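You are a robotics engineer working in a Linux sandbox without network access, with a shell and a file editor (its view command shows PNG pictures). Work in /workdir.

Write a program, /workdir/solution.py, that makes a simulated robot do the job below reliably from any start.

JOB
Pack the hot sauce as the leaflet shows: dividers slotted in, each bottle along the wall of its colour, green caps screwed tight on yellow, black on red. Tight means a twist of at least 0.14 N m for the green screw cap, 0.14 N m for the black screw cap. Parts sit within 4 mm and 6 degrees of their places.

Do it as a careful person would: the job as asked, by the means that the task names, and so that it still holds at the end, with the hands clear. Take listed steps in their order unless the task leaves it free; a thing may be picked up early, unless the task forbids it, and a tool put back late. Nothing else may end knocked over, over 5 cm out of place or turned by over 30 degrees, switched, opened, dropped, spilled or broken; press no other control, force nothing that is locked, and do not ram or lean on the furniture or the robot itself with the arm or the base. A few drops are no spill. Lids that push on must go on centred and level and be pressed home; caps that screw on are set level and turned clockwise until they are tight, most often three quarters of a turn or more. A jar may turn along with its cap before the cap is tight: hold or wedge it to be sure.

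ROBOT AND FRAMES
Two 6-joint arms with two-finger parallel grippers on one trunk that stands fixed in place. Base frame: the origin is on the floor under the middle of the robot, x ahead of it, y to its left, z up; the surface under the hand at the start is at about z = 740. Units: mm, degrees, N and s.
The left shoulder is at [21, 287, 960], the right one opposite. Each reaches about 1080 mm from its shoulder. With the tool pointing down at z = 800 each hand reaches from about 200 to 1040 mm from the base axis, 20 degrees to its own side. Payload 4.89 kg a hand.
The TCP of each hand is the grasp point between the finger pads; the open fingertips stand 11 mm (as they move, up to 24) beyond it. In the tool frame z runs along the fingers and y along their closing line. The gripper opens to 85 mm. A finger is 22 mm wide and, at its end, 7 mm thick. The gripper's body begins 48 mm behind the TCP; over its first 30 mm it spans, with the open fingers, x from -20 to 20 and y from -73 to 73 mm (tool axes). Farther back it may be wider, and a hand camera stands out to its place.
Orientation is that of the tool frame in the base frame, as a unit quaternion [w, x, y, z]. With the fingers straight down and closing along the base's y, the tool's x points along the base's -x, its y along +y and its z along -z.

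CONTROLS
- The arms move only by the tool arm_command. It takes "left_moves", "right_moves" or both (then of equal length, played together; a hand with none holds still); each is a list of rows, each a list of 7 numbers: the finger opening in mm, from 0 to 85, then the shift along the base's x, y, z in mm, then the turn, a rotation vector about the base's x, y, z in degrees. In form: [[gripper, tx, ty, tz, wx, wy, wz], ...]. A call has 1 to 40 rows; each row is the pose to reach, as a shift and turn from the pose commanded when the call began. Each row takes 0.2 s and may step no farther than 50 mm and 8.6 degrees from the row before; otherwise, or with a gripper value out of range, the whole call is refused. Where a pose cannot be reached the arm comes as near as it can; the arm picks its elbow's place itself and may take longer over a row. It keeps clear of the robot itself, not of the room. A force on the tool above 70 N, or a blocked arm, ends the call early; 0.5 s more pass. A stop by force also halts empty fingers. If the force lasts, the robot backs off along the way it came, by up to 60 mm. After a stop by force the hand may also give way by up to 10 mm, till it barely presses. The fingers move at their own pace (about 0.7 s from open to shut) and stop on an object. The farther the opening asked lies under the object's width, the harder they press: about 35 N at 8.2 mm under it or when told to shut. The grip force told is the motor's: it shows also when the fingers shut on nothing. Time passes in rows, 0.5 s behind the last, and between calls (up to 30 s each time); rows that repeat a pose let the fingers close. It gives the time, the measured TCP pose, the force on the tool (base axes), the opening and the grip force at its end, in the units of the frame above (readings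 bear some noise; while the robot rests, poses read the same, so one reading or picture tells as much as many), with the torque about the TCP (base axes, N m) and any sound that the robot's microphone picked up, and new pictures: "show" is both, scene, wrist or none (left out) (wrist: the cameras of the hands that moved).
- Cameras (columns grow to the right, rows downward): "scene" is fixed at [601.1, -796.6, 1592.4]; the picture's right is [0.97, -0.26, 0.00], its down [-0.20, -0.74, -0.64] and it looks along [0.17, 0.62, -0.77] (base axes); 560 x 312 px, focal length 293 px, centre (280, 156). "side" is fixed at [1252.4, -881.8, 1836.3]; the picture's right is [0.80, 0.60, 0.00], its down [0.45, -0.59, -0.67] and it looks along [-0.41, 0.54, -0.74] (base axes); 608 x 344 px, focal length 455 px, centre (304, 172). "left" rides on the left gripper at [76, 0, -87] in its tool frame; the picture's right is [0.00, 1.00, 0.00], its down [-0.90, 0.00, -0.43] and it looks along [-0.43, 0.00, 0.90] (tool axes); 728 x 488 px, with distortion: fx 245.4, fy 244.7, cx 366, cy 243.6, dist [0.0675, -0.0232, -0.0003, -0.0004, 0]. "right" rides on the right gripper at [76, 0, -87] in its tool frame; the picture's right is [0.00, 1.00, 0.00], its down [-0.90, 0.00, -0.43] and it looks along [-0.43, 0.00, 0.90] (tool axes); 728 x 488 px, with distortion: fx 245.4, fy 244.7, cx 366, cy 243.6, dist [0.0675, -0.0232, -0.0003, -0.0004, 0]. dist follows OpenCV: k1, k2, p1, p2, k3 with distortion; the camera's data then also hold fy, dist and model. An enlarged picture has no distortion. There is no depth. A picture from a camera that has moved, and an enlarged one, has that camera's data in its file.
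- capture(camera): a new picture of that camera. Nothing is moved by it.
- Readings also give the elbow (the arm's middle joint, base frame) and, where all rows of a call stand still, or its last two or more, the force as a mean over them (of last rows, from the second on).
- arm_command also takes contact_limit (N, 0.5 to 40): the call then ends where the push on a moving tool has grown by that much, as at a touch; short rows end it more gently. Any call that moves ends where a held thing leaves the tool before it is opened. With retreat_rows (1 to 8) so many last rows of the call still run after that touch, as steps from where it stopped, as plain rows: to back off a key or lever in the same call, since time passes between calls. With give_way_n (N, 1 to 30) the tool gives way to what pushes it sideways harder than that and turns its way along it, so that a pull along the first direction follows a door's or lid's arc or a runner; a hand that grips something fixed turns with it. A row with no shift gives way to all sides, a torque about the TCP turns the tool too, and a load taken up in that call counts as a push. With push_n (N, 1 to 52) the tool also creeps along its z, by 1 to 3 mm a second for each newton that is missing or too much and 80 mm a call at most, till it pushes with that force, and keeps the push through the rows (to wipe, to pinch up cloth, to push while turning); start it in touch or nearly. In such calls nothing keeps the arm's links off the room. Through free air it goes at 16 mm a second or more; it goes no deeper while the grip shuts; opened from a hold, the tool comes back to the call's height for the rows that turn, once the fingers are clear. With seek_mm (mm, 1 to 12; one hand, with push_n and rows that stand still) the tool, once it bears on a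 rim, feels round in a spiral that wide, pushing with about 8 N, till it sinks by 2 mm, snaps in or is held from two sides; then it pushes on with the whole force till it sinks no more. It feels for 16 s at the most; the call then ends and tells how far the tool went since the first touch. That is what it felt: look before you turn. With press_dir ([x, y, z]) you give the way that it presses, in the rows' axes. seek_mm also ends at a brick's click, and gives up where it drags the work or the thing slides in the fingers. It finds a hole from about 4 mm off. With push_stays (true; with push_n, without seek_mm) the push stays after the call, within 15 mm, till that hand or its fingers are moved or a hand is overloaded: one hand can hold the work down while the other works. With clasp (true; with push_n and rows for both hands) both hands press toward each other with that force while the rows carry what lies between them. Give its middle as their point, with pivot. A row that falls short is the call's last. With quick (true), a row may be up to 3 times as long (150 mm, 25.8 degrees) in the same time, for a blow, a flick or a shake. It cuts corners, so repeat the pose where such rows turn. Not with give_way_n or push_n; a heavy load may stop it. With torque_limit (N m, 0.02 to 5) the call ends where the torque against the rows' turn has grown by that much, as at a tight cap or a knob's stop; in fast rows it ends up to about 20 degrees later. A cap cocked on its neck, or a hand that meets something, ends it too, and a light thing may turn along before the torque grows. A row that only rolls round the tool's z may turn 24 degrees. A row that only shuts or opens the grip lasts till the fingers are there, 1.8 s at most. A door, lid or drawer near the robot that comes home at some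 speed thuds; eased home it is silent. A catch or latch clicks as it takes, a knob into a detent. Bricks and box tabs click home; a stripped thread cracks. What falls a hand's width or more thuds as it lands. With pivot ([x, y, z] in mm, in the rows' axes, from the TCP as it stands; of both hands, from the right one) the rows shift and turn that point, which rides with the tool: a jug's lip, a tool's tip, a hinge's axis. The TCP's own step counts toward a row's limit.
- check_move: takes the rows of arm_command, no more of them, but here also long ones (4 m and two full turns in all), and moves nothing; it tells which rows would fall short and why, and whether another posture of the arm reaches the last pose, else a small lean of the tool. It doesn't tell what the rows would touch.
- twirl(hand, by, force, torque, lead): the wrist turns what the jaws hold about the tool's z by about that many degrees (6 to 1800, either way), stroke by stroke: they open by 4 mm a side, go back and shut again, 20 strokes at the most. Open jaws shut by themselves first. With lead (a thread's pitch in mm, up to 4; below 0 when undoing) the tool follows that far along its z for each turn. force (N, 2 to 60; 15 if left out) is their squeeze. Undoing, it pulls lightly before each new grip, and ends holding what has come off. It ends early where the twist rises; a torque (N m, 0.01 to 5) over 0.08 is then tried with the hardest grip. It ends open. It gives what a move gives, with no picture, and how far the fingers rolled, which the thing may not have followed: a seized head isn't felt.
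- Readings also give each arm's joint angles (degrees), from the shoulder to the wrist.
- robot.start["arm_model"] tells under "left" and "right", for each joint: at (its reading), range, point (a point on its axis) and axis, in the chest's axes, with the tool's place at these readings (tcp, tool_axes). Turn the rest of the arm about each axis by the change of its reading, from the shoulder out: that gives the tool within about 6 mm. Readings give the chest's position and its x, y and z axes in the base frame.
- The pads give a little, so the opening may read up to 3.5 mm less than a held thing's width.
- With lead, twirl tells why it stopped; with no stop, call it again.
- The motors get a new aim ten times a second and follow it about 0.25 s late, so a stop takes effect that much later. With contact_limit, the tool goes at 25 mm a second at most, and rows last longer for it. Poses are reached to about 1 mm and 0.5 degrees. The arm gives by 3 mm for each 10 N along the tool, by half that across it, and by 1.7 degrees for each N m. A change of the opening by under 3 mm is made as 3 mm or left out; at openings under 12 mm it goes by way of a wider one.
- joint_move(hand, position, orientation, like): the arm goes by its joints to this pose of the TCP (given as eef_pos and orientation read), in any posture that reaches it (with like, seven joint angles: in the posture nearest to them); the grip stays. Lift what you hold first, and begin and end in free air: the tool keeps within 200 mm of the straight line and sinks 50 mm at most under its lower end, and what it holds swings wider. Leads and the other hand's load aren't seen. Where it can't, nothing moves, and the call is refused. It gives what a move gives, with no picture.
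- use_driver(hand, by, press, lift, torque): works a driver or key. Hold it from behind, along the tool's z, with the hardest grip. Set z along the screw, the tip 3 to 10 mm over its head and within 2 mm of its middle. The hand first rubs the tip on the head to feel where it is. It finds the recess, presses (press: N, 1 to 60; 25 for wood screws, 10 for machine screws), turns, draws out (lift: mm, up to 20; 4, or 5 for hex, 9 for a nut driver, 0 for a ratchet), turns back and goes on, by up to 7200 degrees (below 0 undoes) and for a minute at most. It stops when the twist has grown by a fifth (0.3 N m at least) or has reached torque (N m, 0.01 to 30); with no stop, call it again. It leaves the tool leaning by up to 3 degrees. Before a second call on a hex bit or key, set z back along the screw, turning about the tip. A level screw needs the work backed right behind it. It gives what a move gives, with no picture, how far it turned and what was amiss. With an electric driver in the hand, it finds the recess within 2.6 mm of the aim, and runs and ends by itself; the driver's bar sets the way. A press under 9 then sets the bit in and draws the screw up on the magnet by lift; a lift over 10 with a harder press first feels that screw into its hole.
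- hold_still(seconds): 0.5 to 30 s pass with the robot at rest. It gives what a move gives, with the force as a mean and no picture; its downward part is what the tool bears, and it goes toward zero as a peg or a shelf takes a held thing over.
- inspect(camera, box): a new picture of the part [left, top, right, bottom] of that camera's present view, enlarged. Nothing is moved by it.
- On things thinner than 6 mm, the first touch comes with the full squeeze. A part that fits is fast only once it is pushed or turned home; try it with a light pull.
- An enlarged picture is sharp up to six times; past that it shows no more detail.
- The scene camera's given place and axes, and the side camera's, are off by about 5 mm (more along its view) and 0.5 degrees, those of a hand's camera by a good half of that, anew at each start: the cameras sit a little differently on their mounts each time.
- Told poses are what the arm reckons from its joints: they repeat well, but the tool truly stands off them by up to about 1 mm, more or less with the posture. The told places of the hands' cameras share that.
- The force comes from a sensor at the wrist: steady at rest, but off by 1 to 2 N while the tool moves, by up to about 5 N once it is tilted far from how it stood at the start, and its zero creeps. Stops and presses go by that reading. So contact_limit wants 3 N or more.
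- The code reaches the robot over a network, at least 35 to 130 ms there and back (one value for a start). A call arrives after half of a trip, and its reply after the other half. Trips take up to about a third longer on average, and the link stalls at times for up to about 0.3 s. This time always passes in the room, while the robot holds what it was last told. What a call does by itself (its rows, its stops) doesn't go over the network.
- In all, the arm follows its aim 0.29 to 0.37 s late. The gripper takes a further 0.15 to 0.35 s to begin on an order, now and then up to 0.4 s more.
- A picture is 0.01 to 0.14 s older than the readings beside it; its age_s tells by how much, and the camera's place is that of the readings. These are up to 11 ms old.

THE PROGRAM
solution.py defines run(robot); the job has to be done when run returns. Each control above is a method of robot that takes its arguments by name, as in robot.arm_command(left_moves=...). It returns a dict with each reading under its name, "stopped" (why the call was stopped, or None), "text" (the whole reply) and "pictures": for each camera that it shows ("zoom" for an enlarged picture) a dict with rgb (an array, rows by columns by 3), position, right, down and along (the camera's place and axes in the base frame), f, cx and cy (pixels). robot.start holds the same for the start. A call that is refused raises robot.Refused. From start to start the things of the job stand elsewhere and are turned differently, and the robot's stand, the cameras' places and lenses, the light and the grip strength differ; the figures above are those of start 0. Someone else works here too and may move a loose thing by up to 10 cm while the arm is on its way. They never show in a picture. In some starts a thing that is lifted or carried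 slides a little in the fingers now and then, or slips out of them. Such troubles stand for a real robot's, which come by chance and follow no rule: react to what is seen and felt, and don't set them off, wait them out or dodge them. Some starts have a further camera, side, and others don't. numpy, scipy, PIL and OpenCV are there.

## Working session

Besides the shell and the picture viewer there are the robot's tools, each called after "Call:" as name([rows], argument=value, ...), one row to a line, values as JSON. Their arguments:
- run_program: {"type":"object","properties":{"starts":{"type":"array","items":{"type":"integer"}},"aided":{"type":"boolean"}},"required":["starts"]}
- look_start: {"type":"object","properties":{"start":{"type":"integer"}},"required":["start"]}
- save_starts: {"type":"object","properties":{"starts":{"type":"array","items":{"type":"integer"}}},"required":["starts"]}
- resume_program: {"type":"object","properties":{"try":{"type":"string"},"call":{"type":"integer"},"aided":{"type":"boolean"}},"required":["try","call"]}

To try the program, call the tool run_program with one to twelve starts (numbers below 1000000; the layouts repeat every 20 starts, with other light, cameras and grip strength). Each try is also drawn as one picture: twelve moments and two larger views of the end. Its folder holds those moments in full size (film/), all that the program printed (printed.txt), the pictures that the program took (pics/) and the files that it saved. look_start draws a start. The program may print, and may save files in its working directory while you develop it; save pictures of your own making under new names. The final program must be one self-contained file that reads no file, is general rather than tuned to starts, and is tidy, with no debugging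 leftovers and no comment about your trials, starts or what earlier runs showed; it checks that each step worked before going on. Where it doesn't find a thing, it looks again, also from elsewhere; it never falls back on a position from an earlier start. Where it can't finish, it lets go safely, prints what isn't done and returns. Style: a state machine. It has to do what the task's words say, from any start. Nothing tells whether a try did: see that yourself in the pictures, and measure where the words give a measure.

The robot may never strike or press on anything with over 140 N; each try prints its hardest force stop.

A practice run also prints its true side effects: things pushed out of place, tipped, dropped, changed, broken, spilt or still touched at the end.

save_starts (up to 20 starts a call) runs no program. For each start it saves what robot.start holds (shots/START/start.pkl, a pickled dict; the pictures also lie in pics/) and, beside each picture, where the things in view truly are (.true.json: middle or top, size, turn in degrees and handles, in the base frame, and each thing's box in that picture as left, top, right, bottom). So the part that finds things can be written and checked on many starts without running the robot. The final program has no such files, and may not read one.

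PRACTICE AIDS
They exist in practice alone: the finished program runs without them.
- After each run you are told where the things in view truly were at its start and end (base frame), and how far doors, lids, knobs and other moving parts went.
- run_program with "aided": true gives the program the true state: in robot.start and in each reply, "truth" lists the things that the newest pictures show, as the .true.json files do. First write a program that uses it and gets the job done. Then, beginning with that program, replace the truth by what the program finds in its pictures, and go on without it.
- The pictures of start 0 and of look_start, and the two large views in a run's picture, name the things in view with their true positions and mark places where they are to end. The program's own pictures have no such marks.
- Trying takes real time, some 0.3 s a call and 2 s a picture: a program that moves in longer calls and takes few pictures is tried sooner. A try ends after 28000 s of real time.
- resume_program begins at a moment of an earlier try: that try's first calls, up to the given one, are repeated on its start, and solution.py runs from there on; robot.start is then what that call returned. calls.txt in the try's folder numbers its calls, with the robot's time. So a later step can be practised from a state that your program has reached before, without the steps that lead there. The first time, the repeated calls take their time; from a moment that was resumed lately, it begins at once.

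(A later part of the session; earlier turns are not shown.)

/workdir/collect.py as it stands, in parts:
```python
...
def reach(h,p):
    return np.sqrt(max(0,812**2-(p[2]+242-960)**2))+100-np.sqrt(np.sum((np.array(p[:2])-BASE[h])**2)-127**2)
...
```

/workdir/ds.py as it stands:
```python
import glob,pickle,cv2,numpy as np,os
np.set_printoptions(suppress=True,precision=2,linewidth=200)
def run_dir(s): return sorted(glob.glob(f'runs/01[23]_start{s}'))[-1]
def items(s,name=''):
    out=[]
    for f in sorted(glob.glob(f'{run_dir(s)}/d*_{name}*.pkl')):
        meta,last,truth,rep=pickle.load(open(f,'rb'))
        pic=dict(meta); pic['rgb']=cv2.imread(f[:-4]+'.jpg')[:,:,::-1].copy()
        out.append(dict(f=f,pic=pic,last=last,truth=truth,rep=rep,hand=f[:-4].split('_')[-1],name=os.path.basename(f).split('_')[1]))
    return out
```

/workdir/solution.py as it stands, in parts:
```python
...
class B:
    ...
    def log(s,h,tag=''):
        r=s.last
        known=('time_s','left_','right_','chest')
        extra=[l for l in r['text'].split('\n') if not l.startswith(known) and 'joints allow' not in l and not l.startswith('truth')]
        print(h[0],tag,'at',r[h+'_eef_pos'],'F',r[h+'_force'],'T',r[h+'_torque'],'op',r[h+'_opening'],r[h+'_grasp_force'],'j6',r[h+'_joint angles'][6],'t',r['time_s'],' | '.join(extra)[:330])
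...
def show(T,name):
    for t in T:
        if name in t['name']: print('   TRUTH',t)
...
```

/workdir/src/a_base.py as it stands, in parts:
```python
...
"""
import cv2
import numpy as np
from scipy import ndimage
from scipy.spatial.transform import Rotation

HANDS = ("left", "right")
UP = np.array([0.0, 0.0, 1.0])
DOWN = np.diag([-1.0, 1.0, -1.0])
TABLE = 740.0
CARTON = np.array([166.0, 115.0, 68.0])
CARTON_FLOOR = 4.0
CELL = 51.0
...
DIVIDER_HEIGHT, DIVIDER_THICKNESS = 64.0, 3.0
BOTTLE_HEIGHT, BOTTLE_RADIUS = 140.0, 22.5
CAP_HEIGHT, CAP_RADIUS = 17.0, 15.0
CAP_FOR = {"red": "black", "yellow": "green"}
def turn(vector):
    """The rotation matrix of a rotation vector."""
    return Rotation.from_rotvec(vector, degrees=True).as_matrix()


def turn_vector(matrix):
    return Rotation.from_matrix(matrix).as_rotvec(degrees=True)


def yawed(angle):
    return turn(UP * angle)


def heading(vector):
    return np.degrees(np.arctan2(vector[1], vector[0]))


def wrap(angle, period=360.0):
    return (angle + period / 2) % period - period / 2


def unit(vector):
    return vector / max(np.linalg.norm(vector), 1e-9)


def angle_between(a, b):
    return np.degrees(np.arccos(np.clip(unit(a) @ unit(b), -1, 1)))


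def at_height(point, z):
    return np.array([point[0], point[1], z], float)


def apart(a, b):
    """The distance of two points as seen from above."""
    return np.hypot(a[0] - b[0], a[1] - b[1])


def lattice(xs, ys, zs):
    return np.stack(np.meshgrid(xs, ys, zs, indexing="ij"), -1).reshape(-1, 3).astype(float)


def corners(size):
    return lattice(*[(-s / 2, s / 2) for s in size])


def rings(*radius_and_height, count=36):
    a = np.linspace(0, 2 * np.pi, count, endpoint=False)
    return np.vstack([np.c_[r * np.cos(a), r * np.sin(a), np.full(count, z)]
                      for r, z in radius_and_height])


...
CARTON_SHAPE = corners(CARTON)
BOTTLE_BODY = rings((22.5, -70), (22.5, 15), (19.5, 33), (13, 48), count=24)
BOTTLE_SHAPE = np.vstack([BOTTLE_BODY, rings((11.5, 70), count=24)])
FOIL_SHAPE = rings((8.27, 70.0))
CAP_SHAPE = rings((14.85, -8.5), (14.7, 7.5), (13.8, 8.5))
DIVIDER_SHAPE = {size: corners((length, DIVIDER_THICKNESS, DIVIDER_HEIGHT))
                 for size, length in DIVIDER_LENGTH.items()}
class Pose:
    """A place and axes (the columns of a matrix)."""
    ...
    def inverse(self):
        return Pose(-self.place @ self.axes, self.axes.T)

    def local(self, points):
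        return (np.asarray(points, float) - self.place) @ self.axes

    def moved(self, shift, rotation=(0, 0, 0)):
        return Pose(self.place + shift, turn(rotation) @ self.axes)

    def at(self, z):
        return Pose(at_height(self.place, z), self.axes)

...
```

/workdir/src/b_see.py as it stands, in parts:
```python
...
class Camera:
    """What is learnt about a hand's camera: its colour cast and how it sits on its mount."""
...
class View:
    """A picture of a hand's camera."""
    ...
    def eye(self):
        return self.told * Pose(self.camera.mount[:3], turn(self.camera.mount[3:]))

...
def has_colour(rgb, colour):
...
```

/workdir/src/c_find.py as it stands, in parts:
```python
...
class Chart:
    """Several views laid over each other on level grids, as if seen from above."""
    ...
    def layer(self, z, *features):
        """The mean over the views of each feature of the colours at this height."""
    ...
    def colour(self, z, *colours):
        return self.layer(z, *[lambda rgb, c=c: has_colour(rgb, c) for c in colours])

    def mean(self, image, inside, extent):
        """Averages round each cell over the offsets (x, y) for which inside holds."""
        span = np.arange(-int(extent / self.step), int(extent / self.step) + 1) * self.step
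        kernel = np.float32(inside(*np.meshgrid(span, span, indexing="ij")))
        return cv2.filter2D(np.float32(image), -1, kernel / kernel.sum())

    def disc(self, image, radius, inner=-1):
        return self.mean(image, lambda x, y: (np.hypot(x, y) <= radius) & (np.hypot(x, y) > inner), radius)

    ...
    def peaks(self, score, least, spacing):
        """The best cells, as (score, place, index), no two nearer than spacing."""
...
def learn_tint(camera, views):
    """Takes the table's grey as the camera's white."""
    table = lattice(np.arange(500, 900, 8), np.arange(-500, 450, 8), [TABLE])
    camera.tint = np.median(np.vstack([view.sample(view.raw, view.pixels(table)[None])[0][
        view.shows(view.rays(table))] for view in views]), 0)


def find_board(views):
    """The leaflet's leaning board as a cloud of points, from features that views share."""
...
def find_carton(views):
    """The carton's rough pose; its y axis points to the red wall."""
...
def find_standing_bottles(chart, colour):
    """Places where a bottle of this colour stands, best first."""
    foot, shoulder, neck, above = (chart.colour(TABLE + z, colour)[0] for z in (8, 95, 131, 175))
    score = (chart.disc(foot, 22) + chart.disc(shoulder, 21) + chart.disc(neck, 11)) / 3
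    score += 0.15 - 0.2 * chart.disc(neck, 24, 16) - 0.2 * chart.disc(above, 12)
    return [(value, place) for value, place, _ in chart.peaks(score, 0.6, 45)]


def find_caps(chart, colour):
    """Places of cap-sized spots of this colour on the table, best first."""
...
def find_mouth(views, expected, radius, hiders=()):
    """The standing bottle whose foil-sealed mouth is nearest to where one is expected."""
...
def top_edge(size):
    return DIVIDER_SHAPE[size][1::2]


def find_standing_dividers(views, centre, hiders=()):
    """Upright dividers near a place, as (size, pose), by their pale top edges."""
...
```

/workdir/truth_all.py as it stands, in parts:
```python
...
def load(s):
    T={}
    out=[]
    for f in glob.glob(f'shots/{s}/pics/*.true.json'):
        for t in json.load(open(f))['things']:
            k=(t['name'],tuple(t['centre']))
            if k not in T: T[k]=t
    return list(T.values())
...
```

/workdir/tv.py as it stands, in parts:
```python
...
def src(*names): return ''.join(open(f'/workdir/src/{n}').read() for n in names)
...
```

```bash
cd /workdir && cat > src/d_move.py <<'EOF'


# ---------------------------------------------------------------- moving

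class Trouble(Exception):
    """A step has not gone as it should."""


class Arm:
    """One arm with its gripper and its camera. aim is the pose last commanded."""

    def __init__(self, robot, name):
        self.robot, self.name, self.reading = robot, name, robot.start
        self.side = 1 if name == "left" else -1
        self.base = np.array([60.0, 420.0 * self.side, 960.0])
        self.aim, self.grip, self.loaded = self.pose, 85.0, False
        self.camera = Camera()
        self.finder = View(robot.start["pictures"][name], self.camera, self.grip)
        self.mounting = self.pose.inverse() * self.finder.told

    def read(self, key):
        return np.array(self.reading[f"{self.name}_{key}"], float)

    @property
    def pose(self):
        return Pose(self.read("eef_pos"), Rotation.from_quat(np.roll(self.read("orientation"), -1)).as_matrix())

    def wrist(self, place, along):
        """The wrist's middle, the direction of the link that leads to it, and the elbow's axis."""
        middle = place - 242 * along
        offset = np.degrees(np.arcsin(min(134 / apart(middle, self.base), 1)))
        axis = yawed(heading(middle - self.base) + self.side * offset)[:, 1]
        return middle, unit(np.cross(along, axis)), axis

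    def roll(self, tool):
        """The angle of the last joint, counterclockwise as seen from behind the tool."""
        link = self.wrist(tool.place, tool.axes[:, 2])[1]
        return heading(-link @ tool.axes)

    def rolled(self, place, along, roll):
        link = self.wrist(place, along)[1]
        x = turn(-along * roll) @ -link
        return Pose(place, np.c_[x, np.cross(along, x), along])

    def margin(self, tool):
        """How far a pose lies within the arm's reach."""
        middle, link, axis = self.wrist(tool.place, tool.axes[:, 2])
        if abs(axis @ tool.axes[:, 2]) > 0.93:
            return -1.0
        span = np.linalg.norm(np.cross(middle - 100 * link - self.base, axis))
        return min(812 - span, span - 170)

    def within_reach(self, tool):
        roll, inward = self.roll(tool), unit(at_height(self.base - tool.place, 0))
        for back in range(0, 300, 5):
            nearer = self.rolled(tool.place + back * inward, tool.axes[:, 2], roll)
            if self.margin(nearer) >= 0:
                return nearer
        return tool

    def line(self, start, goal, step):
        """Evenly spaced poses that lead to the goal without winding the last joint past its end."""
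        first, last = self.roll(start), self.roll(goal)
        a, b = start.axes[:, 2], goal.axes[:, 2]
        swing = unit(np.cross(a, b)) * angle_between(a, b)
        count = max(int(np.ceil(np.linalg.norm(goal.place - start.place) / step)), 1)
        while True:
            poses = [self.rolled(start.place + (goal.place - start.place) * t, turn(swing * t) @ a,
                                 first + (last - first) * t) for t in np.linspace(0, 1, count + 1)]
            widest = max(np.linalg.norm(turn_vector(q.axes @ p.axes.T)) for p, q in zip(poses, poses[1:]))
            if widest < 8 and abs(last - first) < 90 * count:
                return poses[1:]
            count = max(int(count * widest / 7.5), count + 1)

    def send(self, rows, **options):
        """Plays rows of shift and turn; tells whether the limit that was asked for ended them."""
        moves = [[float(value) for value in (self.grip, *row)] for row in rows]
        self.reading = self.robot.arm_command(**{f"{self.name}_moves": moves}, **options)
        stopped, short = self.reading["stopped"], "out of reach" in self.reading["text"]
        self.aim = self.pose if stopped or short else self.aim.moved(rows[-1][:3], rows[-1][3:])
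        if self.loaded and (self.read("opening") < 1 or "left the tool" in (stopped or "")):
            self.loaded = False
            raise Trouble("the part slipped out of the fingers")
        if short or (stopped and "asked" not in stopped):
            raise Trouble(f"the {self.name} arm was held up")
        return bool(stopped)

    def move(self, *goals, step=None, **options):
        """Goes through the goals in straight lines; tells whether a touch ended the move."""
        poses = [self.aim]
        for goal in goals:
            poses += self.line(poses[-1], goal, step or (25 if self.loaded else 40))
        poses = poses[1:] + poses[-1:]
        for k in range(0, len(poses), 20):
            rows = [[*(pose.place - self.aim.place), *turn_vector(pose.axes @ self.aim.axes.T)]
                    for pose in poses[k:k + 20]]
            if self.send(rows, **options):
                return True
        if np.linalg.norm(self.pose.place - self.aim.place) > 1.6:
            self.aim = self.pose
        return False

    def rise(self, by):
        self.move(self.within_reach(self.aim.moved(UP * by)))

    def feel_down(self, goal, force):
        return self.move(goal, step=4, contact_limit=force)

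    def set_grip(self, opening):
        if opening != self.grip:
            self.grip, self.loaded = opening, False
            self.send([np.zeros(6)])

    def look(self, points=None):
        """A picture of the camera; with points, an enlarged one of the part that shows them."""
        if points is None:
            picture = self.robot.capture(camera=self.name)["pictures"][self.name]
        else:
            self.finder.told = self.pose * self.mounting
            pixels, size = self.finder.pixels(points), self.finder.size
            low = np.clip(pixels.min(0) - 6, 0, size - 30)
            high = np.clip(pixels.max(0) + 6, low + 30, size)
            box = [int(value) for value in (*low, *high)]
            picture = self.robot.inspect(camera=self.name, box=box)["pictures"]["zoom"]
        return View(picture, self.camera, self.grip or float(self.read("opening")) + 10)


def fingertip(opening):
    """How far the fingertips stand beyond the TCP."""
    return np.interp(opening, (0, 30, 50, 64, 85), (23.9, 23.6, 21.2, 18, 11))


def skin(size):
    """Points on the faces of a box."""
    points = lattice(*[np.linspace(-s / 2, s / 2, int(s / 6) + 2) for s in size])
    return points[(np.abs(points) > np.divide(size, 2) - 0.01).any(1)]


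CARTON_SKIN = np.array([p for p in skin(CARTON) if (np.abs(p[:2]) > CARTON[:2] / 2 - 0.01).any()])
RACK_SKIN = skin((180, 52, 18))
BOTTLE_SKIN = rings(*[(np.interp(z, (15, 33, 48), (22.5, 19.5, 12)), z) for z in range(-70, 71, 7)], count=18)


class Thing:
    """A divider, bottle or cap; its sort is its size or its colour."""

    def __init__(self, kind, sort, pose):
        self.kind, self.sort, self.pose = kind, sort, pose
        self.shape = {"bottle": BOTTLE_SHAPE, "cap": CAP_SHAPE}.get(kind, DIVIDER_SHAPE.get(sort))
        self.size = np.ptp(self.shape, axis=0)
        self.skin = {"bottle": BOTTLE_SKIN, "cap": CAP_SHAPE}.get(kind, skin(self.size))

    def __str__(self):
        return f"{self.sort} {self.kind}"

    @property
    def hull(self):
        return self.pose(self.shape)

    @property
    def upright(self):
        return self.pose.tilt < 8


class Clearance:
    """How near the hand, its wrist and what it holds come to the table and to obstacles."""

    def __init__(self, arm, obstacles, opening, load=None, hold=None):
        self.arm, self.obstacles, self.load, self.hold = arm, obstacles, load, hold
        half = opening / 2
        # Each box of the hand: x from, x to, half width, z from, z to.
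        boxes = np.array([(-11, 11, half + 8, 0, 24), (-13, 13, half + 20, -20, 0),
                          (-20, 20, min(73, half + 42), -48, -20), (-20, 20, 73, -78, -48),
                          (-42, 42, 42, -240, -78), (42, 100, 45, -112, -72)])
        self.middles = np.c_[boxes[:, :2].mean(1), np.zeros(len(boxes)), boxes[:, 3:].mean(1)]
        self.halves = np.c_[np.ptp(boxes[:, :2], axis=1) / 2, boxes[:, 2], np.ptp(boxes[:, 3:], axis=1) / 2]
        self.body = np.vstack([m + corners(2 * h) for m, h in zip(self.middles[1:], self.halves[1:])])

    def __call__(self, tool):
        middle, link, axis = self.arm.wrist(tool.place, tool.axes[:, 2])
        joints = np.array([middle, middle - 100 * link, middle - 100 * link + self.arm.side * 134 * axis])
        gaps = [tool(self.body)[:, 2].min() - TABLE, joints[:, 2].min() - 62 - TABLE]
        gaps.append(cdist(joints, self.obstacles).min() - 62)
        near = self.obstacles[cdist([tool.place], self.obstacles)[0] < 260]
        if len(near):
            beyond = np.abs(tool.local(near)[:, None] - self.middles) - self.halves
            gaps.append(np.linalg.norm(np.maximum(beyond, 0), axis=2).min())
        if self.load:
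            held = tool * self.hold
            gaps.append(held(self.load.shape)[:, 2].min() - TABLE)
            if len(near):
                radius = self.load.size[1] / 2
                beyond = np.maximum(np.abs(held.local(near)) - self.load.size / 2 + (radius, radius, 0), 0)
                gaps.append(np.hypot(np.maximum(np.hypot(*beyond.T[:2]) - radius, 0), beyond[:, 2]).min())
        return min(gaps)

    def allows(self, start, goal, gap):
        return all(self.arm.margin(pose) >= 0 and self(pose) >= gap for pose in self.arm.line(start, goal, 15))

    def route(self, start, goal):
        """The shortest way of the form up, across and down that keeps clear of everything."""
        lowest = max(start.place[2], goal.place[2])
        aside = np.cross(UP, unit(at_height(goal.place - start.place, 0)))
        options = [(rise, bend) for rise in range(0, 300, 15) for bend in (0, -60, 60, -120, 120)]
        for gap in (15, 8):
            for rise, bend in sorted(options, key=lambda option: 2 * option[0] + abs(option[1])):
                up, over = (self.arm.within_reach(pose.at(lowest + rise)) for pose in (start, goal))
                way = [up, over]
                if bend:
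                    along = unit(up.axes[:, 2] + over.axes[:, 2])
                    roll = (self.arm.roll(up) + self.arm.roll(over)) / 2
                    way.insert(1, self.arm.rolled((up.place + over.place) / 2 + bend * aside, along, roll))
                if (min(self(pose) for pose in way) >= gap
                        and all(self.allows(a, b, gap) for a, b in zip(way, way[1:]))
                        and self.allows(start, up, min(gap, self(start)) - 1)
                        and self.allows(over, goal, min(gap, self(goal)) - 1)):
                    return [pose for pose, last in zip(way + [goal], [start] + way)
                            if not np.allclose(pose(np.eye(3)), last(np.eye(3)), atol=1e-3)] or [goal]
        raise Trouble("there is no clear way for the hand")

    def effort(self, tool, lift):
        """How awkward it is to come down to this pose from above; infinite if it cannot be done."""
        margin = min(self.arm.margin(tool), self.arm.margin(tool.moved(UP * lift)))
        roll = abs(self.arm.roll(tool))
        if margin < 0 or roll > 165 or (gap := self(tool)) < 3:
            return np.inf
        return 4 * max(15 - gap, 0) + 0.3 * max(30 - margin, 0) + roll / 30 + apart(tool.place, self.arm.base) / 50
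EOF
python3 - <<'EOF'
import re
p='/workdir/src/a_base.py'; s=open(p).read()
s=s.replace("from scipy import ndimage\n","from scipy import ndimage\nfrom scipy.spatial.distance import cdist\n"); open(p,'w').write(s)
EOF
cat > t9.py <<'EOF'
from tv import *
exec(src('d_move.py'))
d=pickle.load(open('shots/0/start.pkl','rb'))
class R: start=d
arms={h:Arm(R,h) for h in HANDS}
E=[]
for s in (0,11):
  for f in sorted(glob.glob(f'{run_dir(s)}/d*.pkl')):
    meta,last,truth,rep=pickle.load(open(f,'rb'))
    for h,a in arms.items():
        a.reading=last; P=a.pose; j=last[h+'_joint angles']; m,l,ax=a.wrist(P.place,P.axes[:,2])
        span=np.sqrt(425**2+392**2+2*425*392*np.cos(np.radians(j[3])))
        Q=a.rolled(P.place,P.axes[:,2],a.roll(P))
        el=np.array(last[h+'_elbow']); fore=m-100*l+a.side*134*ax
        E.append([a.roll(P)-a.side*j[6],min(812-span,span-170)-a.margin(P),np.abs(Q.axes-P.axes).max(),np.linalg.norm(fore-el),np.linalg.norm(m-100*l-a.side*134*ax-el)])
E=np.array(E); print(E.min(0),E.max(0))
EOF
python3 t9.py
```

```text
[ -0.11  -0.53   0.   391.21 470.13] [  0.12   0.72   0.   393.   471.9 ]
```

```bash
cd /workdir && cat > src/e_job.py <<'EOF'


# ---------------------------------------------------------------- the job

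SURVEY_HEIGHT = 1130.0
TIGHT = 0.2
LAST_ROLL = 160.0
CUE = {"green": GREEN, "black": DARK}


class Seat:
    """The place of one part, in the carton's frame."""

    def __init__(self, kind, sort, x, y, yaw=0):
        height = {"divider": DIVIDER_HEIGHT / 2, "bottle": BOTTLE_HEIGHT / 2, "cap": BOTTLE_HEIGHT - 5}[kind]
        self.kind, self.sort, self.filled = kind, sort, False
        self.local = Pose((x, y, CARTON_FLOOR - CARTON[2] / 2 + height), yawed(yaw))

    def __str__(self):
        return f"{self.sort} {self.kind}"


def leaflet():
    """The seats in the order in which the leaflet fills them."""
    cells = [(colour, k * CELL, side * CELL / 2) for colour, side in (("red", 1), ("yellow", -1)) for k in (-1, 0, 1)]
    return ([Seat("divider", "long", 0, 0)] + [Seat("divider", "short", k * CELL / 2, 0, 90) for k in (-1, 1)]
            + [Seat("bottle", colour, x, y) for colour, x, y in cells]
            + [Seat("cap", CAP_FOR[colour], x, y) for colour, x, y in cells])


class Grip:
    """A way to hold a thing: at a height on its axis, the tool leaning about the closing line.

    back is how far the TCP stays behind that point; width is the opening that the thing leaves.
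    """

    def __init__(self, height, lean, back, opening, width):
        self.hold = (Pose(UP * height, turn((0, lean, 0))) * Pose(UP * back, DOWN)).inverse()
        self.lean, self.opening, self.width = lean, opening, width


def grips_for(thing):
    if thing.kind == "divider":
        return [Grip(22, lean, 14, 22, 2.8) for lean in (0, 15, -15)]
    if thing.kind == "bottle":
        return [Grip(62, lean, 15.7, 45, 21.8) for lean in (0, 12, -12, 24, -24)]
    return [Grip(0, lean, back, 45, 29.4) for lean, back in ((0, 18), (15, 20.3), (-15, 20.3), (30, 23), (-30, 23))]


def spins(thing):
    """The turns about its own axis that leave a thing as it is."""
    return [Pose((0, 0, 0), yawed(angle)) for angle in range(0, 360, 180 if thing.kind == "divider" else 15)]


class Transfer:
    """How one thing is taken and where it is brought: to a seat, or to a goal on the table."""

    def __init__(self, thing, arm, grip, pick_spin, seat, goal, goal_spin):
        self.thing, self.arm, self.grip, self.pick_spin = thing, arm, grip, pick_spin
        self.seat, self.goal, self.goal_spin = seat, goal, goal_spin
        self.hold = grip.hold

    @property
    def pick(self):
        return self.thing.pose * self.pick_spin * self.hold.inverse()

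    def tool_for(self, goal):
        return goal * self.goal_spin * self.hold.inverse()


def hover_lift(thing, tool):
    """How far above a grasp the fingertips are well clear of the thing."""
    return thing.hull[:, 2].max() - tool(lattice((-11, 11), [0], [24]))[:, 2].min() + 14


class Job:
    """The state machine: each state does one step and returns the next state."""

    def __init__(self, robot):
        self.robot = robot
        self.arms = [Arm(robot, name) for name in HANDS]
        self.seats = leaflet()
        self.carton = self.board = self.transfer = self.chart = None
        self.racks, self.things, self.doubts = [], [], []
        self.troubles = self.searches = 0
        self.problem = None

    def run(self):
        state = self.get_bearings
        while state:
            try:
                state = state()
            except (Trouble, self.robot.Refused) as trouble:
                self.problem = trouble
                state = None if state == self.finish else self.finish if state == self.give_up else self.recover

    # ------------------------------------------------------------ the room as it is known

    def packed(self):
        return [Thing(seat.kind, seat.sort, self.carton * seat.local) for seat in self.seats if seat.filled]

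    def obstacles(self, without=None, carton=True):
        clouds = [thing.pose(thing.skin) for thing in self.things if thing is not without]
        clouds += [rack(RACK_SKIN) for rack in self.racks] + [[(0, 0, 0)]]
        if self.board is not None:
            clouds.append(self.board[::3])
        if carton and self.carton:
            clouds += [self.carton(CARTON_SKIN)] + [thing.pose(thing.skin) for thing in self.packed()]
        return np.vstack(clouds)

    def bottle_hulls(self):
        return [thing.hull for thing in self.things + self.packed() if thing.kind == "bottle"]

    def travel(self, arm, goal):
        for other in self.arms:
            if other is not arm and not other.loaded:
                self.park(other)
        self.go(arm, goal)

    def go(self, arm, goal):
        load = (self.transfer.thing, self.transfer.hold) if arm.loaded else ()
        clearance = Clearance(arm, self.obstacles(), max(arm.grip, arm.read("opening")), *load)
        arm.move(*clearance.route(arm.aim, goal))

    def park(self, arm):
        rest = Pose((430, 440 * arm.side, 1080), DOWN)
        if np.linalg.norm(arm.aim.place - rest.place) > 20:
            self.go(arm, rest)

    def overview(self):
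        """Pictures of the whole table; each fruitless search shifts the viewpoints."""
        shift = ((0, 0), (-60, 90), (70, -70), (-110, -110))[self.searches % 4]
        views = []
        for arm in self.arms:
            arm.set_grip(85.0)
            outer, inner = (330, 100) if arm.side > 0 else (-380, -140)
            for x, y, lean in ((520, outer, 0), (520, inner, 0), (780, inner, -12), (780, outer, -12)):
                tool = Pose((x + shift[0], y + shift[1], SURVEY_HEIGHT), turn((0, lean, 0)) @ DOWN)
                self.travel(arm, arm.within_reach(tool))
                views.append(arm.look())
        return views

    def look_at_carton(self, arm, hiders=()):
        """Follows the carton, which is loose, by its rim."""
        view = arm.look(self.carton(corners(CARTON + (14, 14, 0))[1::2]))
        pose, share = fit([view], CARTON_SHAPE, self.carton, WARM, (5, 5, 0, 0, 0, 3), (6, 3, 1.5),
                          self.bottle_hulls() + list(hiders))
        if share < 0.45:
            raise Trouble("the carton is not where it was")
        self.carton = pose
        return view

    def measure(self, arm, thing):
        """The thing's exact pose, from close by; None if it is not there."""
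        if thing.kind == "bottle":
            mouth = thing.pose * Pose(UP * BOTTLE_HEIGHT / 2)
            return find_mouth([arm.look(mouth(corners((70, 70, 1))))], thing.pose, 12)
        if thing.kind == "cap":
            view = arm.look(Pose(thing.pose.place)(corners((64, 64, 20))))
            pose, share = fit([view], CAP_SHAPE, thing.pose, CUE[thing.sort], (6, 6, 0, 0, 0, 0), (7, 3, 1.5))
        else:
            pose, share = fit([arm.look()], top_edge(thing.sort), thing.pose, PALE, (3, 3, 0, 0, 0, 1), (5, 2, 1))
        return pose if share > 0.6 else None

    # ------------------------------------------------------------ finding the parts

    def get_bearings(self):
        """Finds the carton and the leaflet, and learns how each camera sits on its hand."""
        for arm in self.arms:
            arm.move(arm.aim.at(SURVEY_HEIGHT))
        views = self.overview()
        for arm in self.arms:
            learn_tint(arm.camera, [view for view in views if view.camera is arm.camera])
        self.board, carton = find_board(views), find_carton(views)
        if carton is None:
            self.searches += 1
            raise Trouble("the carton is not to be seen")
        self.carton = carton
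        self.take_stock(views)
        for arm in reversed(self.arms):
            own = [view for view in views if view.camera is arm.camera]
            for roll, height in ((-140, 960), (-50, 990), (50, 960), (140, 990)):
                tool = arm.rolled(at_height(carton.place, height), -UP, roll)
                self.travel(arm, arm.within_reach(tool * Pose((-48, 0, 0))))
                own.append(arm.look(carton(corners(CARTON + (24, 24, 0))[1::2])))
            self.carton, share = fit(own, CARTON_SHAPE, self.carton, WARM, (10, 10, 0.3, 1, 1, 5), (10, 6, 3, 1.5),
                                     self.bottle_hulls(), [arm.camera])
            self.carton = Pose(self.carton.place, yawed(self.carton.yaw))
            if share < 0.4:
                self.carton = None
                raise Trouble("the carton's rim is not to be made out")
        self.take_stock(views)
        return self.find_dividers

    def survey(self):
        views = self.overview()
        carton, share = fit(views, CARTON_SHAPE, self.carton, WARM, (5, 5, 0, 0, 0, 3), (8, 4, 2), self.bottle_hulls())
        self.carton = carton if share > 0.4 else find_carton(views) or self.carton
        self.take_stock(views)
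        return self.find_dividers

    def take_stock(self, views):
        """Lists the loose bottles and caps that the views show."""
        hiders = [self.carton(CARTON_SHAPE)] + [thing.hull for thing in self.packed() if thing.kind == "bottle"]
        self.chart, self.things = Chart(views, hiders=hiders), []
        for colour in CAP_FOR:
            for _, place in find_standing_bottles(self.chart, colour):
                start = Pose(at_height(place, TABLE + BOTTLE_HEIGHT / 2))
                pose, share = fit(views, BOTTLE_BODY, start, WARM, (10, 10, 0, 0, 0, 0), (14, 8, 4), hiders)
                if share > 0.4 and self.is_vacant(pose.place):
                    self.things.append(Thing("bottle", colour, pose))
        for colour, cue in CUE.items():
            for score, place in find_caps(self.chart, colour):
                start = Pose(at_height(place, TABLE + CAP_HEIGHT / 2))
                pose, share = fit(views, CAP_SHAPE, start, cue, (8, 8, 0, 0, 0, 0), (8, 4, 3), hiders)
                if (score > 0.3 if colour == "green" else share > 0.66) and self.is_vacant(pose.place):
                    self.things.append(Thing("cap", colour, pose))

    def is_vacant(self, place):
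        """Whether nothing else is known to take up this place on the table."""
        on_carton = (np.abs(self.carton.local(place))[:2] < CARTON[:2] / 2).all()
        on_board = self.board is not None and cdist([place[:2]], self.board[:, :2]).min() < 5
        return not (on_carton or on_board or any(apart(place, thing.pose.place) < 25 for thing in self.things))

    def find_dividers(self):
        """Looks closely, from two sides, wherever the overview shows bare card."""
        missing = sum(seat.kind == "divider" and not seat.filled for seat in self.seats)
        card = self.chart.disc(self.chart.colour(TABLE + 45, "tan")[0], 45)
        places = [place for _, place, _ in self.chart.peaks(card, 0.15, 130) if self.is_vacant(place)]
        for place in places[:3]:
            if sum(thing.kind == "divider" for thing in self.things) >= missing:
                break
            arm, views = min(self.arms, key=lambda arm: apart(arm.base, place)), []
            for yaw, aside in ((0, 45), (-90 * arm.side, 60)):
                tool = Pose(at_height(place, 960), yawed(yaw) @ DOWN) * Pose((-aside, 0, 0))
                self.travel(arm, arm.within_reach(tool))
                views.append(arm.look(Pose(at_height(place, TABLE + 68))(corners((220, 240, 1)))))
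            for size, pose in find_standing_dividers(views, place, [self.carton(CARTON_SHAPE)]):
                if self.is_vacant(pose.place):
                    self.things.append(Thing("divider", size, pose))
        if not self.racks:
            self.racks = [thing.pose.at(TABLE + 9) for thing in self.things if thing.kind == "divider"]
        return self.choose

    # ------------------------------------------------------------ taking a part

    def choose(self):
        """Picks the part for the leaflet's next step, and a hand and grip for it."""
        seats = [seat for seat in self.seats if not seat.filled]
        if not seats:
            return self.finish
        seats = [seat for seat in seats if str(seat) == str(seats[0])]
        things = [thing for thing in self.things if str(thing) == str(seats[0])]
        things.sort(key=lambda thing: apart(thing.pose.place, self.carton.place)
                    + 1000 * sum(apart(thing.pose.place, place) < 15 for place in self.doubts))
        for thing in things:
            seat = max(seats, key=lambda seat: apart(self.carton(seat.local.place), thing.pose.place))
            self.transfer = self.plan(thing, seat, [self.carton * seat.local]) or self.plan(
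                thing, None, self.free_spots(thing, seat))
            if self.transfer:
                return self.approach
        self.searches += 1
        raise Trouble(f"no {seats[0]} is within reach")

    def free_spots(self, thing, seat):
        """Upright poses on bare table from which one of the arms can bring the thing to its seat."""
        bare = self.chart.layer(TABLE, lambda rgb: has_colour(rgb, "grey") & (np.abs(rgb.mean(-1) - 1) < 0.45))[0]
        grid, spots = self.chart.points(TABLE + thing.size[2] / 2), []
        grid = grid[::8, ::8][self.chart.disc(bare, 60)[::8, ::8] > 0.93]
        grid = grid[cdist(grid[:, :2], self.obstacles(thing)[:, :2]).min(1) > 80]
        over_seat = Pose(at_height(self.carton(seat.local.place), 975), DOWN)
        for spot in sorted(grid, key=lambda spot: apart(spot, thing.pose.place)):
            if len(spots) < 8 and all(apart(spot, other.place) > 90 for other in spots) and any(
                    min(arm.margin(over_seat), arm.margin(Pose(at_height(spot, 1000), DOWN)) - 20) > 0
                    for arm in self.arms):
                spots.append(Pose(spot))
        return spots

    def plan(self, thing, seat, goals):
        """The least awkward transfer of the thing to one of the goals; None if there is none."""
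        around_thing, around_goal = self.obstacles(thing), self.obstacles(thing, carton=not seat)
        best, least = None, np.inf
        for arm, grip in product(self.arms, grips_for(thing)):
            if seat and thing.kind == "cap" and grip.lean or abs(grip.lean) * 2 >= least:
                continue
            tool, picks, places = grip.hold.inverse(), [], []
            clearance = Clearance(arm, around_thing, grip.opening)
            for spin in spins(thing):
                pick = thing.pose * spin * tool
                picks.append((clearance.effort(pick, hover_lift(thing, pick) + 10), spin))
            pick_effort, pick_spin = min(picks, key=lambda option: option[0])
            if pick_effort >= least:
                continue
            clearance = Clearance(arm, around_goal, grip.opening)
            for goal, spin in product(goals, spins(thing)):
                effort = clearance.effort(goal * spin * tool, 80) + apart(goal.place, thing.pose.place) / 20
                places.append((effort, goal, spin))
            place_effort, goal, goal_spin = min(places, key=lambda option: option[0], default=(np.inf, None, None))
            if (effort := pick_effort + place_effort + abs(grip.lean) * 2) < least:
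                best, least = Transfer(thing, arm, grip, pick_spin, seat, goal, goal_spin), effort
        return best

    def approach(self):
        """Hovers over the part and checks that it is still there."""
        transfer = self.transfer
        arm, thing = transfer.arm, transfer.thing
        arm.set_grip(transfer.grip.opening)
        self.travel(arm, transfer.pick.moved(UP * hover_lift(thing, transfer.pick)))
        pose = self.measure(arm, thing)
        if pose is None:
            self.doubts.append(thing.pose.place)
            raise Trouble(f"the {thing} is not where it was")
        moved, thing.pose = apart(pose.place, thing.pose.place) > 5, pose
        return self.choose if moved else self.take

    def take(self):
        transfer = self.transfer
        arm, thing, pick = transfer.arm, transfer.thing, transfer.pick
        hover = pick.moved(UP * hover_lift(thing, pick))
        arm.move(hover)
        if arm.feel_down(pick, 6) and arm.pose.place[2] > pick.place[2] + 2:
            self.doubts.append(thing.pose.place)
            raise Trouble(f"something is in the way of the {thing}")
        arm.set_grip(0.0)
        if abs(arm.read("opening") - transfer.grip.width) > 1.7:
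            arm.set_grip(transfer.grip.opening)
            self.doubts.append(thing.pose.place)
            raise Trouble(f"the fingers did not shut on the {thing}")
        offset = arm.pose.local(thing.pose.place) - transfer.hold.place
        transfer.hold = transfer.hold.moved(offset * (1, 0, 1))
        arm.loaded = True
        self.things.remove(thing)
        arm.move(hover)
        if not transfer.seat:
            return self.set_down
        return self.set_on if thing.kind == "cap" else self.insert

    def look_in_hand(self):
        """Measures how the part sits in the fingers, in case it has slid."""
        transfer = self.transfer
        arm, thing = transfer.arm, transfer.thing
        shape, cue = (CAP_SHAPE, CUE[thing.sort]) if thing.kind == "cap" else (FOIL_SHAPE, COOL)
        held = arm.pose * transfer.hold
        view = arm.look(held(shape.mean(0) + corners((46, 46, 16))))
        pose, share = fit([view], shape, held, cue, (3, 3, 3, 0, 0, 0), (4, 2, 1))
        if share > 0.6:
            transfer.hold = transfer.hold.moved((arm.pose.local(pose.place) - transfer.hold.place) * (1, 0, 1))

    # ------------------------------------------------------------ placing it

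    def let_go(self, rise):
        arm, grip = self.transfer.arm, self.transfer.grip
        arm.set_grip(grip.width + 14)
        arm.rise(rise)

    def set_down(self):
        """Puts the part on the table, from where it is taken anew."""
        transfer = self.transfer
        tool = transfer.tool_for(transfer.goal)
        self.travel(transfer.arm, tool.moved(UP * 25))
        transfer.arm.feel_down(tool.moved(-UP * 3), 4)
        transfer.thing.pose = transfer.goal
        self.let_go(hover_lift(transfer.thing, tool))
        self.things.append(transfer.thing)
        return self.choose

    def insert(self):
        """Lowers a divider or a bottle into the carton, feeling for the way in."""
        transfer = self.transfer
        arm, thing, seat = transfer.arm, transfer.thing, transfer.seat
        rim = CARTON[2] - CARTON_FLOOR
        self.travel(arm, transfer.tool_for(self.carton * seat.local).moved(UP * (rim + 14)))
        if thing.kind == "bottle":
            self.look_in_hand()
        self.look_at_carton(arm, [(arm.pose * transfer.hold)(thing.shape)])
        # The fingers that hold a short divider stop just above the long one; it drops the rest of the way.
        left_to_go = 22.5 if thing.sort == "short" else 0
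        for radius, angle in [(0, 0)] + [(1.4, a) for a in range(0, 360, 90)] + [(2.6, a) for a in range(0, 360, 45)]:
            goal = self.carton * seat.local * Pose(yawed(angle)[:, 0] * radius)
            tool = transfer.tool_for(goal)
            arm.move(tool.at(arm.aim.place[2]), tool.moved(UP * (rim + 7)))
            arm.feel_down(tool.moved(UP * (left_to_go or -6)), 8)
            if arm.pose.place[2] < tool.place[2] + left_to_go + 8:
                self.let_go(60)
                return self.check_seat
            arm.move(arm.aim.at(tool.place[2] + rim + 7))
        raise Trouble(f"the {thing} does not go into its place")

    def check_seat(self):
        arm, seat = self.transfer.arm, self.transfer.seat
        seat.filled = True
        return self.choose

    def set_on(self):
        """Sets the cap level on its bottle's neck, with the wrist wound back as far as it goes."""
        transfer = self.transfer
        arm, seat = transfer.arm, transfer.seat
        self.travel(arm, arm.rolled(self.carton(seat.local.place) + UP * 68, -UP, LAST_ROLL))
        self.look_in_hand()
        expected = Pose(self.carton(seat.local.place) - UP * (BOTTLE_HEIGHT / 2 - 5))
        view = arm.look(expected(UP * BOTTLE_HEIGHT / 2 + corners((64, 64, 1))))
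        bottle = find_mouth([view], expected, 14)
        if bottle is None or apart(bottle.place, expected.place) > 16:
            raise Trouble("the bottle's mouth is not where it was")
        neck = Pose(at_height(bottle.place, self.carton(seat.local.place)[2]))
        self.carton = self.carton.moved(0.7 * at_height(bottle.place - expected.place, 0))
        for radius, angle in [(0, 0)] + [(1.8, a) for a in range(0, 360, 60)]:
            tool = Pose(neck(yawed(angle)[:, 0] * radius) - arm.aim.axes @ transfer.hold.place, arm.aim.axes)
            arm.move(tool.at(arm.aim.place[2]), tool.moved(UP * 20))
            if arm.feel_down(tool.moved(-UP * 3), 5) and arm.pose.place[2] < tool.place[2] + 9:
                return self.screw
            arm.move(arm.aim.at(tool.place[2] + 20))
        raise Trouble("the cap does not sit on the neck")

    def twist(self, angle, step, **options):
        """Turns the tool clockwise; gives how far it went and whether the torque ended it."""
        arm = self.transfer.arm
        before = arm.roll(arm.pose)
        count = min(int(min(angle, before + LAST_ROLL + 5) / step), 40)
        stopped = arm.send([(0, 0, 0, 0, 0, -step * k) for k in range(1, count + 1)], **options)
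        return before - arm.roll(arm.pose), stopped

    def regrip(self, place):
        """Lets go of the cap, winds the wrist back and takes the cap again."""
        arm = self.transfer.arm
        arm.set_grip(38.0)
        arm.rise(30)
        arm.move(arm.rolled(at_height(place, arm.aim.place[2]), -UP, LAST_ROLL))
        arm.feel_down(arm.aim.at(place[2]), 6)
        arm.set_grip(0.0)
        if abs(arm.read("opening") - self.transfer.grip.width) > 1.7:
            raise Trouble("the fingers did not shut on the cap")

    def screw(self):
        """Runs the cap down its thread."""
        arm, seat = self.transfer.arm, self.transfer.seat
        arm.loaded = False
        place = at_height(arm.pose.place, self.carton(seat.local.place)[2] + 18)
        self.twist(320, 20, push_n=10, torque_limit=0.12)
        self.regrip(place)
        self.twist(220, 20, push_n=10, torque_limit=0.07)
        return self.tighten

    def tighten(self):
        """Wedges the bottle into a corner of its cell, so that it cannot turn along, and twists."""
        arm, seat = self.transfer.arm, self.transfer.seat
        place = at_height(arm.pose.place, self.carton(seat.local.place)[2] + 17)
        corner = self.carton.axes @ unit(np.append(-np.sign(seat.local.place[:2] + 0.1), 0))
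        push = min(18, 0.5 * arm.read("grasp_force"))
        for wedge in (4.5, 6, 7.5, 9):
            if arm.roll(arm.pose) < 50 - LAST_ROLL:
                self.regrip(place)
            self.press(corner, wedge, push)
            if self.twist(120, 5, torque_limit=TIGHT)[1]:
                arm.move(Pose(place, arm.aim.axes))
                self.let_go(50)
                return self.check_seat
            self.regrip(place)
        raise Trouble("the cap does not get tight")

    def press(self, direction, sideways, down):
        """Shifts the tool, bit by bit, until it pushes sideways and down with these forces."""
        arm = self.transfer.arm
        arm.send([np.zeros(6)] * 3)
        for _ in range(8):
            force = arm.read("force")
            lacking = np.array([sideways + force @ direction, down - force[2]])
            if (lacking < (0.5, 2)).all():
                return
            across, deeper = np.clip(lacking * (0.6, 0.4), 0, (2, 5))
            arm.send([(*(direction * across - UP * deeper), 0, 0, 0)] * 3)

    # ------------------------------------------------------------ trouble, and the end

    def recover(self):
        """Frees the hands and looks at everything afresh."""
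        self.troubles += 1
        print("Trouble:", self.problem)
        if self.troubles > 12:
            return self.give_up
        self.free_hands()
        return self.survey if self.carton else self.get_bearings

    def free_hands(self):
        for arm in self.arms:
            if arm.loaded:
                arm.rise(30)
                self.go(arm, self.transfer.pick.moved(UP * 30))
                arm.feel_down(self.transfer.pick, 5)
            if arm.grip == 0:
                arm.set_grip(float(arm.read("opening")) + 14)
            if arm.aim.place[2] < 1000:
                arm.rise(60)

    def give_up(self):
        self.free_hands()
        return self.finish

    def finish(self):
        undone = [str(seat) for seat in self.seats if not seat.filled]
        print(f"Not done: {', '.join(undone)} ({self.problem})." if undone else "The hot sauce is packed.")
        for arm in self.arms:
            self.park(arm)


def run(robot):
    Job(robot).run()
EOF
sed -i 's/^import cv2$/from itertools import product\n\nimport cv2/' src/a_base.py
cat > dev_tail.py <<'EOF'


# ---- DEV ONLY
import time as _t, traceback as _tb
np.set_printoptions(suppress=True, precision=1, linewidth=200)
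_LOG=open('log.txt','w')
def L(*a): print(*a,file=_LOG,flush=True)
class Proxy:
    def __init__(s,r): s.r=r; s.start=r.start; s.Refused=r.Refused; s.truth=r.start.get('truth') or []; s.n=0; s.pics=0; s.t=0
    def __getattr__(s,k):
        f=getattr(s.r,k)
        def g(**kw):
            s.n+=1; r=f(**kw); s.t=r.get('time_s',s.t)
            if r.get('pictures'):
                s.pics+=1
                if r.get('truth') is not None: s.truth=r['truth']
            if 'heard' in r['text']: L('   heard',[l for l in r['text'].split('\n') if 'heard' in l])
            return r
        return g
def TN(name,p):
    T=[t for t in PX.truth if name in t['name']]
    return min(T,key=lambda t:np.linalg.norm(np.array(t['centre'])-p)) if T else None
def ERR(name,pose):
    t=TN(name,pose.place)
    return '' if t is None else f"err {pose.place-t['centre']} yaw {wrap(pose.yaw-t['yaw'],180):.1f} ttilt {t['tilt']}"
def hook(cls,name,after,before=None):
    f=getattr(cls,name) if not isinstance(cls,dict) else cls[name]
    def g(*a,**k):
        if before: before(*a,**k)
        r=f(*a,**k)
        if after: after(r,*a,**k)
        return r
    g.__name__=name
    if isinstance(cls,dict): cls[name]=g
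    else: setattr(cls,name,g)
LAST={}
hook(globals(),'fit',lambda r,*a,**k:LAST.update(q=round(float(r[1]),2)))
def _st(n):
    hook(Job,n,None,lambda j:L(f'[{PX.n} t{PX.t:.0f} p{PX.pics} cpu{_t.process_time():.0f}] {n}',j.problem if n=='recover' else ''))
for n in 'get_bearings survey find_dividers choose approach take set_down insert check_seat set_on screw tighten recover give_up finish'.split(): _st(n)
def _things(r,j,*a):
    L('   carton',j.carton.place,round(j.carton.yaw,1),'things',[f'{t} {t.pose.place.round()} {t.pose.tilt:.0f}' for t in j.things])
hook(Job,'find_dividers',_things)
def _plan(r,j):
    t=j.transfer
    if r.__name__=='approach': L('   plan',t.thing,t.thing.pose.place,t.arm.name,'lean',t.grip.lean,'roll %.0f'%t.arm.roll(t.pick),'->',t.seat.local.place if t.seat else ('spot',t.goal.place))
hook(Job,'choose',_plan)
hook(Job,'measure',lambda r,j,arm,th:L('   measure',th,LAST,None if r is None else (r.place-th.pose.place,ERR(th.kind,r))))
hook(Job,'look_at_carton',lambda r,j,*a:L('   carton',LAST,ERR('carton',j.carton)))
hook(Job,'look_in_hand',lambda r,j:L('   inhand',LAST,j.transfer.hold.place-j.transfer.grip.hold.place,ERR(j.transfer.thing.kind,j.transfer.arm.pose*j.transfer.hold)))
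hook(Arm,'feel_down',lambda r,a,g,f:L('   feel',r,'at',a.pose.place,'above goal %.1f'%(a.pose.place[2]-g.place[2])))
hook(Job,'twist',lambda r,j,*a,**k:L('   twist',a,k,'-> %.0f'%r[0],r[1],'z %.1f'%j.transfer.arm.pose.place[2],'F',j.transfer.arm.read('force'),'Tz %.3f'%j.transfer.arm.read('torque')[2]))
hook(Job,'press',lambda r,j,d,s,dn:L('   press',s,dn,'F',j.transfer.arm.read('force'),'at',j.transfer.arm.pose.place,'Tz %.3f'%j.transfer.arm.read('torque')[2]))
def run(robot):
    global PX
    PX=Proxy(robot); j=Job(PX)
    try: j.run()
    except Exception: L(_tb.format_exc()); print('CRASH',_tb.format_exc()[-600:])
    L(f'end calls {PX.n} t {PX.t} pics {PX.pics}')
EOF
cat > build.sh <<'EOF'
#!/bin/bash
cd /workdir; cat src/[a-z]_*.py > solution.py; for f in "$@"; do cat $f >> solution.py; done; python3 -c "import ast;ast.parse(open('solution.py').read())" && wc -l solution.py
EOF
chmod +x build.sh; ./build.sh dev_tail.py
```

```text
1294 solution.py
```

Call:
run_program(starts=[0], aided=true)

```text
start 0: the program ran to its end; ended at 323 s after 175 calls; force stops 0; side effects: none; picture: runs/014_start0/film.png
truly, at the start (base frame, mm): sauce carton middle [729.0, -67.0, 777.0], turned -143.0 degrees; long divider middle [857.0, 250.0, 776.0], turned -90.0 degrees; short divider middle [815.0, 250.0, 776.0], turned -90.0 degrees; short divider middle [773.0, 250.0, 776.0], turned -90.0 degrees; yellow sauce bottle middle [604.0, -472.0, 810.0], turned -11.0 degrees; yellow sauce bottle middle [681.0, -263.0, 810.0], turned 41.0 degrees; yellow sauce bottle middle [568.0, -271.0, 810.0], turned -158.0 degrees; red sauce bottle middle [875.0, -340.0, 810.0], turned -100.0 degrees; red sauce bottle middle [887.0, -50.0, 810.0],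 turned -71.0 degrees; red sauce bottle middle [858.0, -467.0, 810.0], turned -93.0 degrees; green screw cap middle [616.0, 167.0, 748.0], turned -174.0 degrees; green screw cap middle [523.0, -184.0, 748.0], turned -161.0 degrees; green screw cap middle [674.0, 270.0, 748.0], turned 42.0 degrees; black screw cap middle [787.0, 125.0, 748.0], turned -169.0 degrees; black screw cap middle [812.0, -567.0, 748.0], turned 11.0 degrees; black screw cap middle [616.0, 98.0, 748.0], turned -119.0 degrees
truly, at the end (base frame, mm): sauce carton middle [729.0, -67.0, 777.0], turned -143.0 degrees; long divider middle [857.0, 250.0, 776.0], turned -90.0 degrees; short divider middle [815.0, 250.0, 776.0], turned -90.0 degrees; short divider middle [773.0, 250.0, 776.0], turned -90.0 degrees; yellow sauce bottle middle [604.0, -472.0, 810.0], turned -11.0 degrees; yellow sauce bottle middle [681.0, -263.0, 810.0], turned 41.0 degrees; yellow sauce bottle middle [568.0, -271.0, 810.0], turned -158.0 degrees; red sauce bottle middle [875.0, -340.0, 810.0], turned -100.0 degrees; red sauce bottle middle [887.0, -50.0, 810.0], turned -71.0 degrees; red sauce bottle middle [858.0, -467.0, 810.0], turned -93.0 degrees; green screw cap middle [616.0, 167.0, 748.0], turned -174.0 degrees; green screw cap middle [523.0, -184.0, 748.0], turned -161.0 degrees; green screw cap middle [674.0, 270.0, 748.0], turned 42.0 degrees; black screw cap middle [787.0, 125.0, 748.0], turned -169.0 degrees; black screw cap middle [812.0, -567.0, 748.0], turned 11.0 degrees; black screw cap middle [616.0, 98.0, 748.0], turned -119.0 degrees
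Trouble: no long divider is within reach
Trouble: no long divider is within reach
Trouble: no long divider is within reach
Trouble: the left arm was held up
Trouble: the right arm was held up
Trouble: the right arm was held up
Trouble: the right arm was held up
Trouble: the right arm was held up
Trouble: the right arm was held up
Trouble: the right arm was held up
Trouble: the right arm was held up
Trouble: the right arm was held up
Trouble: the right arm was held up
Not done: long divider, short divider, short divider, red bottle, red bottle, red bottle, yellow bottle, yellow bottle, yellow bottle, black cap, black cap, black cap, green cap, green cap, green cap (the right arm was held up).
```

```bash
cd /workdir; cut -c1-520 runs/014_start0/log.txt | head -24; ls runs/014_start0 runs/014_start0/pics | head -40; sed -n '95,125p' runs/014_start0/calls.txt | cut -c1-220
```

```text
[0 t0 p0 cpu0] get_bearings 
[40 t76 p16 cpu11] find_dividers 
   carton [729.  -66.2 777. ] -142.8 things ['red bottle [ 858. -466.  810.] 0', 'red bottle [ 876. -340.  810.] 0', 'red bottle [887. -50. 810.] 0', 'yellow bottle [ 605. -472.  810.] 0', 'yellow bottle [ 568. -270.  810.] 0', 'yellow bottle [ 681. -262.  810.] 0', 'green cap [616. 167. 748.] 0', 'green cap [674. 270. 748.] 0', 'green cap [ 523. -184.  748.] 0', 'black cap [616.  98. 748.] 0', 'black cap [787. 124. 748.] 0', 'black cap [ 812. -567.  748.] 0', 'short divider [ 219. -368.  791.] 0']
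[54 t109 p22 cpu17] choose 
[54 t109 p22 cpu17] recover no long divider is within reach
[55 t112 p22 cpu17] survey 
[72 t135 p30 cpu20] find_dividers 
   carton [729.  -66.1 777. ] -142.8 things ['red bottle [ 861. -469.  810.] 0', 'red bottle [ 876. -340.  810.] 0', 'red bottle [887. -49. 810.] 0', 'yellow bottle [ 568. -270.  810.] 0', 'yellow bottle [ 605. -473.  810.] 0', 'yellow bottle [ 681. -262.  810.] 0', 'green cap [675. 270. 748.] 0', 'green cap [616. 166. 748.] 0', 'green cap [ 523. -184.  748.] 0', 'black cap [616.  98. 748.] 0', 'black cap [787. 124. 748.] 0', 'black cap [ 812. -566.  748.] 0']
[85 t168 p36 cpu26] choose 
[85 t168 p36 cpu26] recover no long divider is within reach
[86 t171 p36 cpu26] survey 
[103 t196 p44 cpu30] find_dividers 
   carton [729.1 -65.7 777. ] -142.9 things ['red bottle [ 858. -466.  810.] 0', 'red bottle [ 875. -339.  810.] 0', 'red bottle [888. -49. 810.] 0', 'yellow bottle [ 605. -471.  810.] 0', 'yellow bottle [ 681. -262.  810.] 0', 'yellow bottle [ 569. -270.  810.] 0', 'green cap [675. 270. 748.] 0', 'green cap [617. 167. 748.] 0', 'green cap [ 524. -184.  748.] 0', 'black cap [616.  98. 748.] 0', 'black cap [788. 124. 748.] 0', 'black cap [ 812. -566.  748.] 0']
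[118 t234 p50 cpu36] choose 
[118 t234 p50 cpu36] recover no long divider is within reach
[119 t237 p50 cpu36] survey 
[136 t260 p58 cpu39] find_dividers 
[144 t280 p61 cpu42] recover the left arm was held up
[145 t281 p61 cpu42] survey 
[162 t303 p69 cpu45] find_dividers 
[165 t313 p70 cpu45] recover the right arm was held up
[166 t314 p70 cpu45] recover the right arm was held up
[167 t315 p70 cpu45] recover the right arm was held up
[168 t316 p70 cpu45] recover the right arm was held up
runs/014_start0:
calls.txt
film
film.png
log.txt
pics
printed.txt
solution.py

runs/014_start0/pics:
000_left.json
000_left.png
000_right.json
000_right.png
000_scene.json
000_scene.png
000_side.json
000_side.png
006_left.json
006_left.png
008_left.json
008_left.png
011_left.json
011_left.png
013_left.json
013_left.png
017_right.json
017_right.png
019_right.json
019_right.png
022_right.json
022_right.png
024_right.json
024_right.png
028_zoom.json
028_zoom.png
030_zoom.json
030_zoom.png
033_zoom.json
033_zoom.png
95 186.5 s arm_command
96 188.8 s arm_command
97 188.9 s capture
98 191.1 s arm_command
99 191.1 s capture
100 193.5 s arm_command
101 193.6 s capture
102 195.7 s arm_command
103 195.8 s capture
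104 203.1 s arm_command
105 205.2 s arm_command
106 205.3 s inspect
107 208.7 s arm_command
108 208.7 s inspect
109 214.5 s arm_command
110 218.1 s arm_command
111 218.2 s inspect
112 221.5 s arm_command
113 221.6 s inspect
114 227.5 s arm_command
115 230.3 s arm_command
116 230.4 s inspect
117 233.8 s arm_command
118 233.8 s inspect
119 237.0 s arm_command
120 240.9 s arm_command
121 241.0 s capture
122 243.3 s arm_command
123 243.4 s capture
124 245.7 s arm_command
125 245.8 s capture
```

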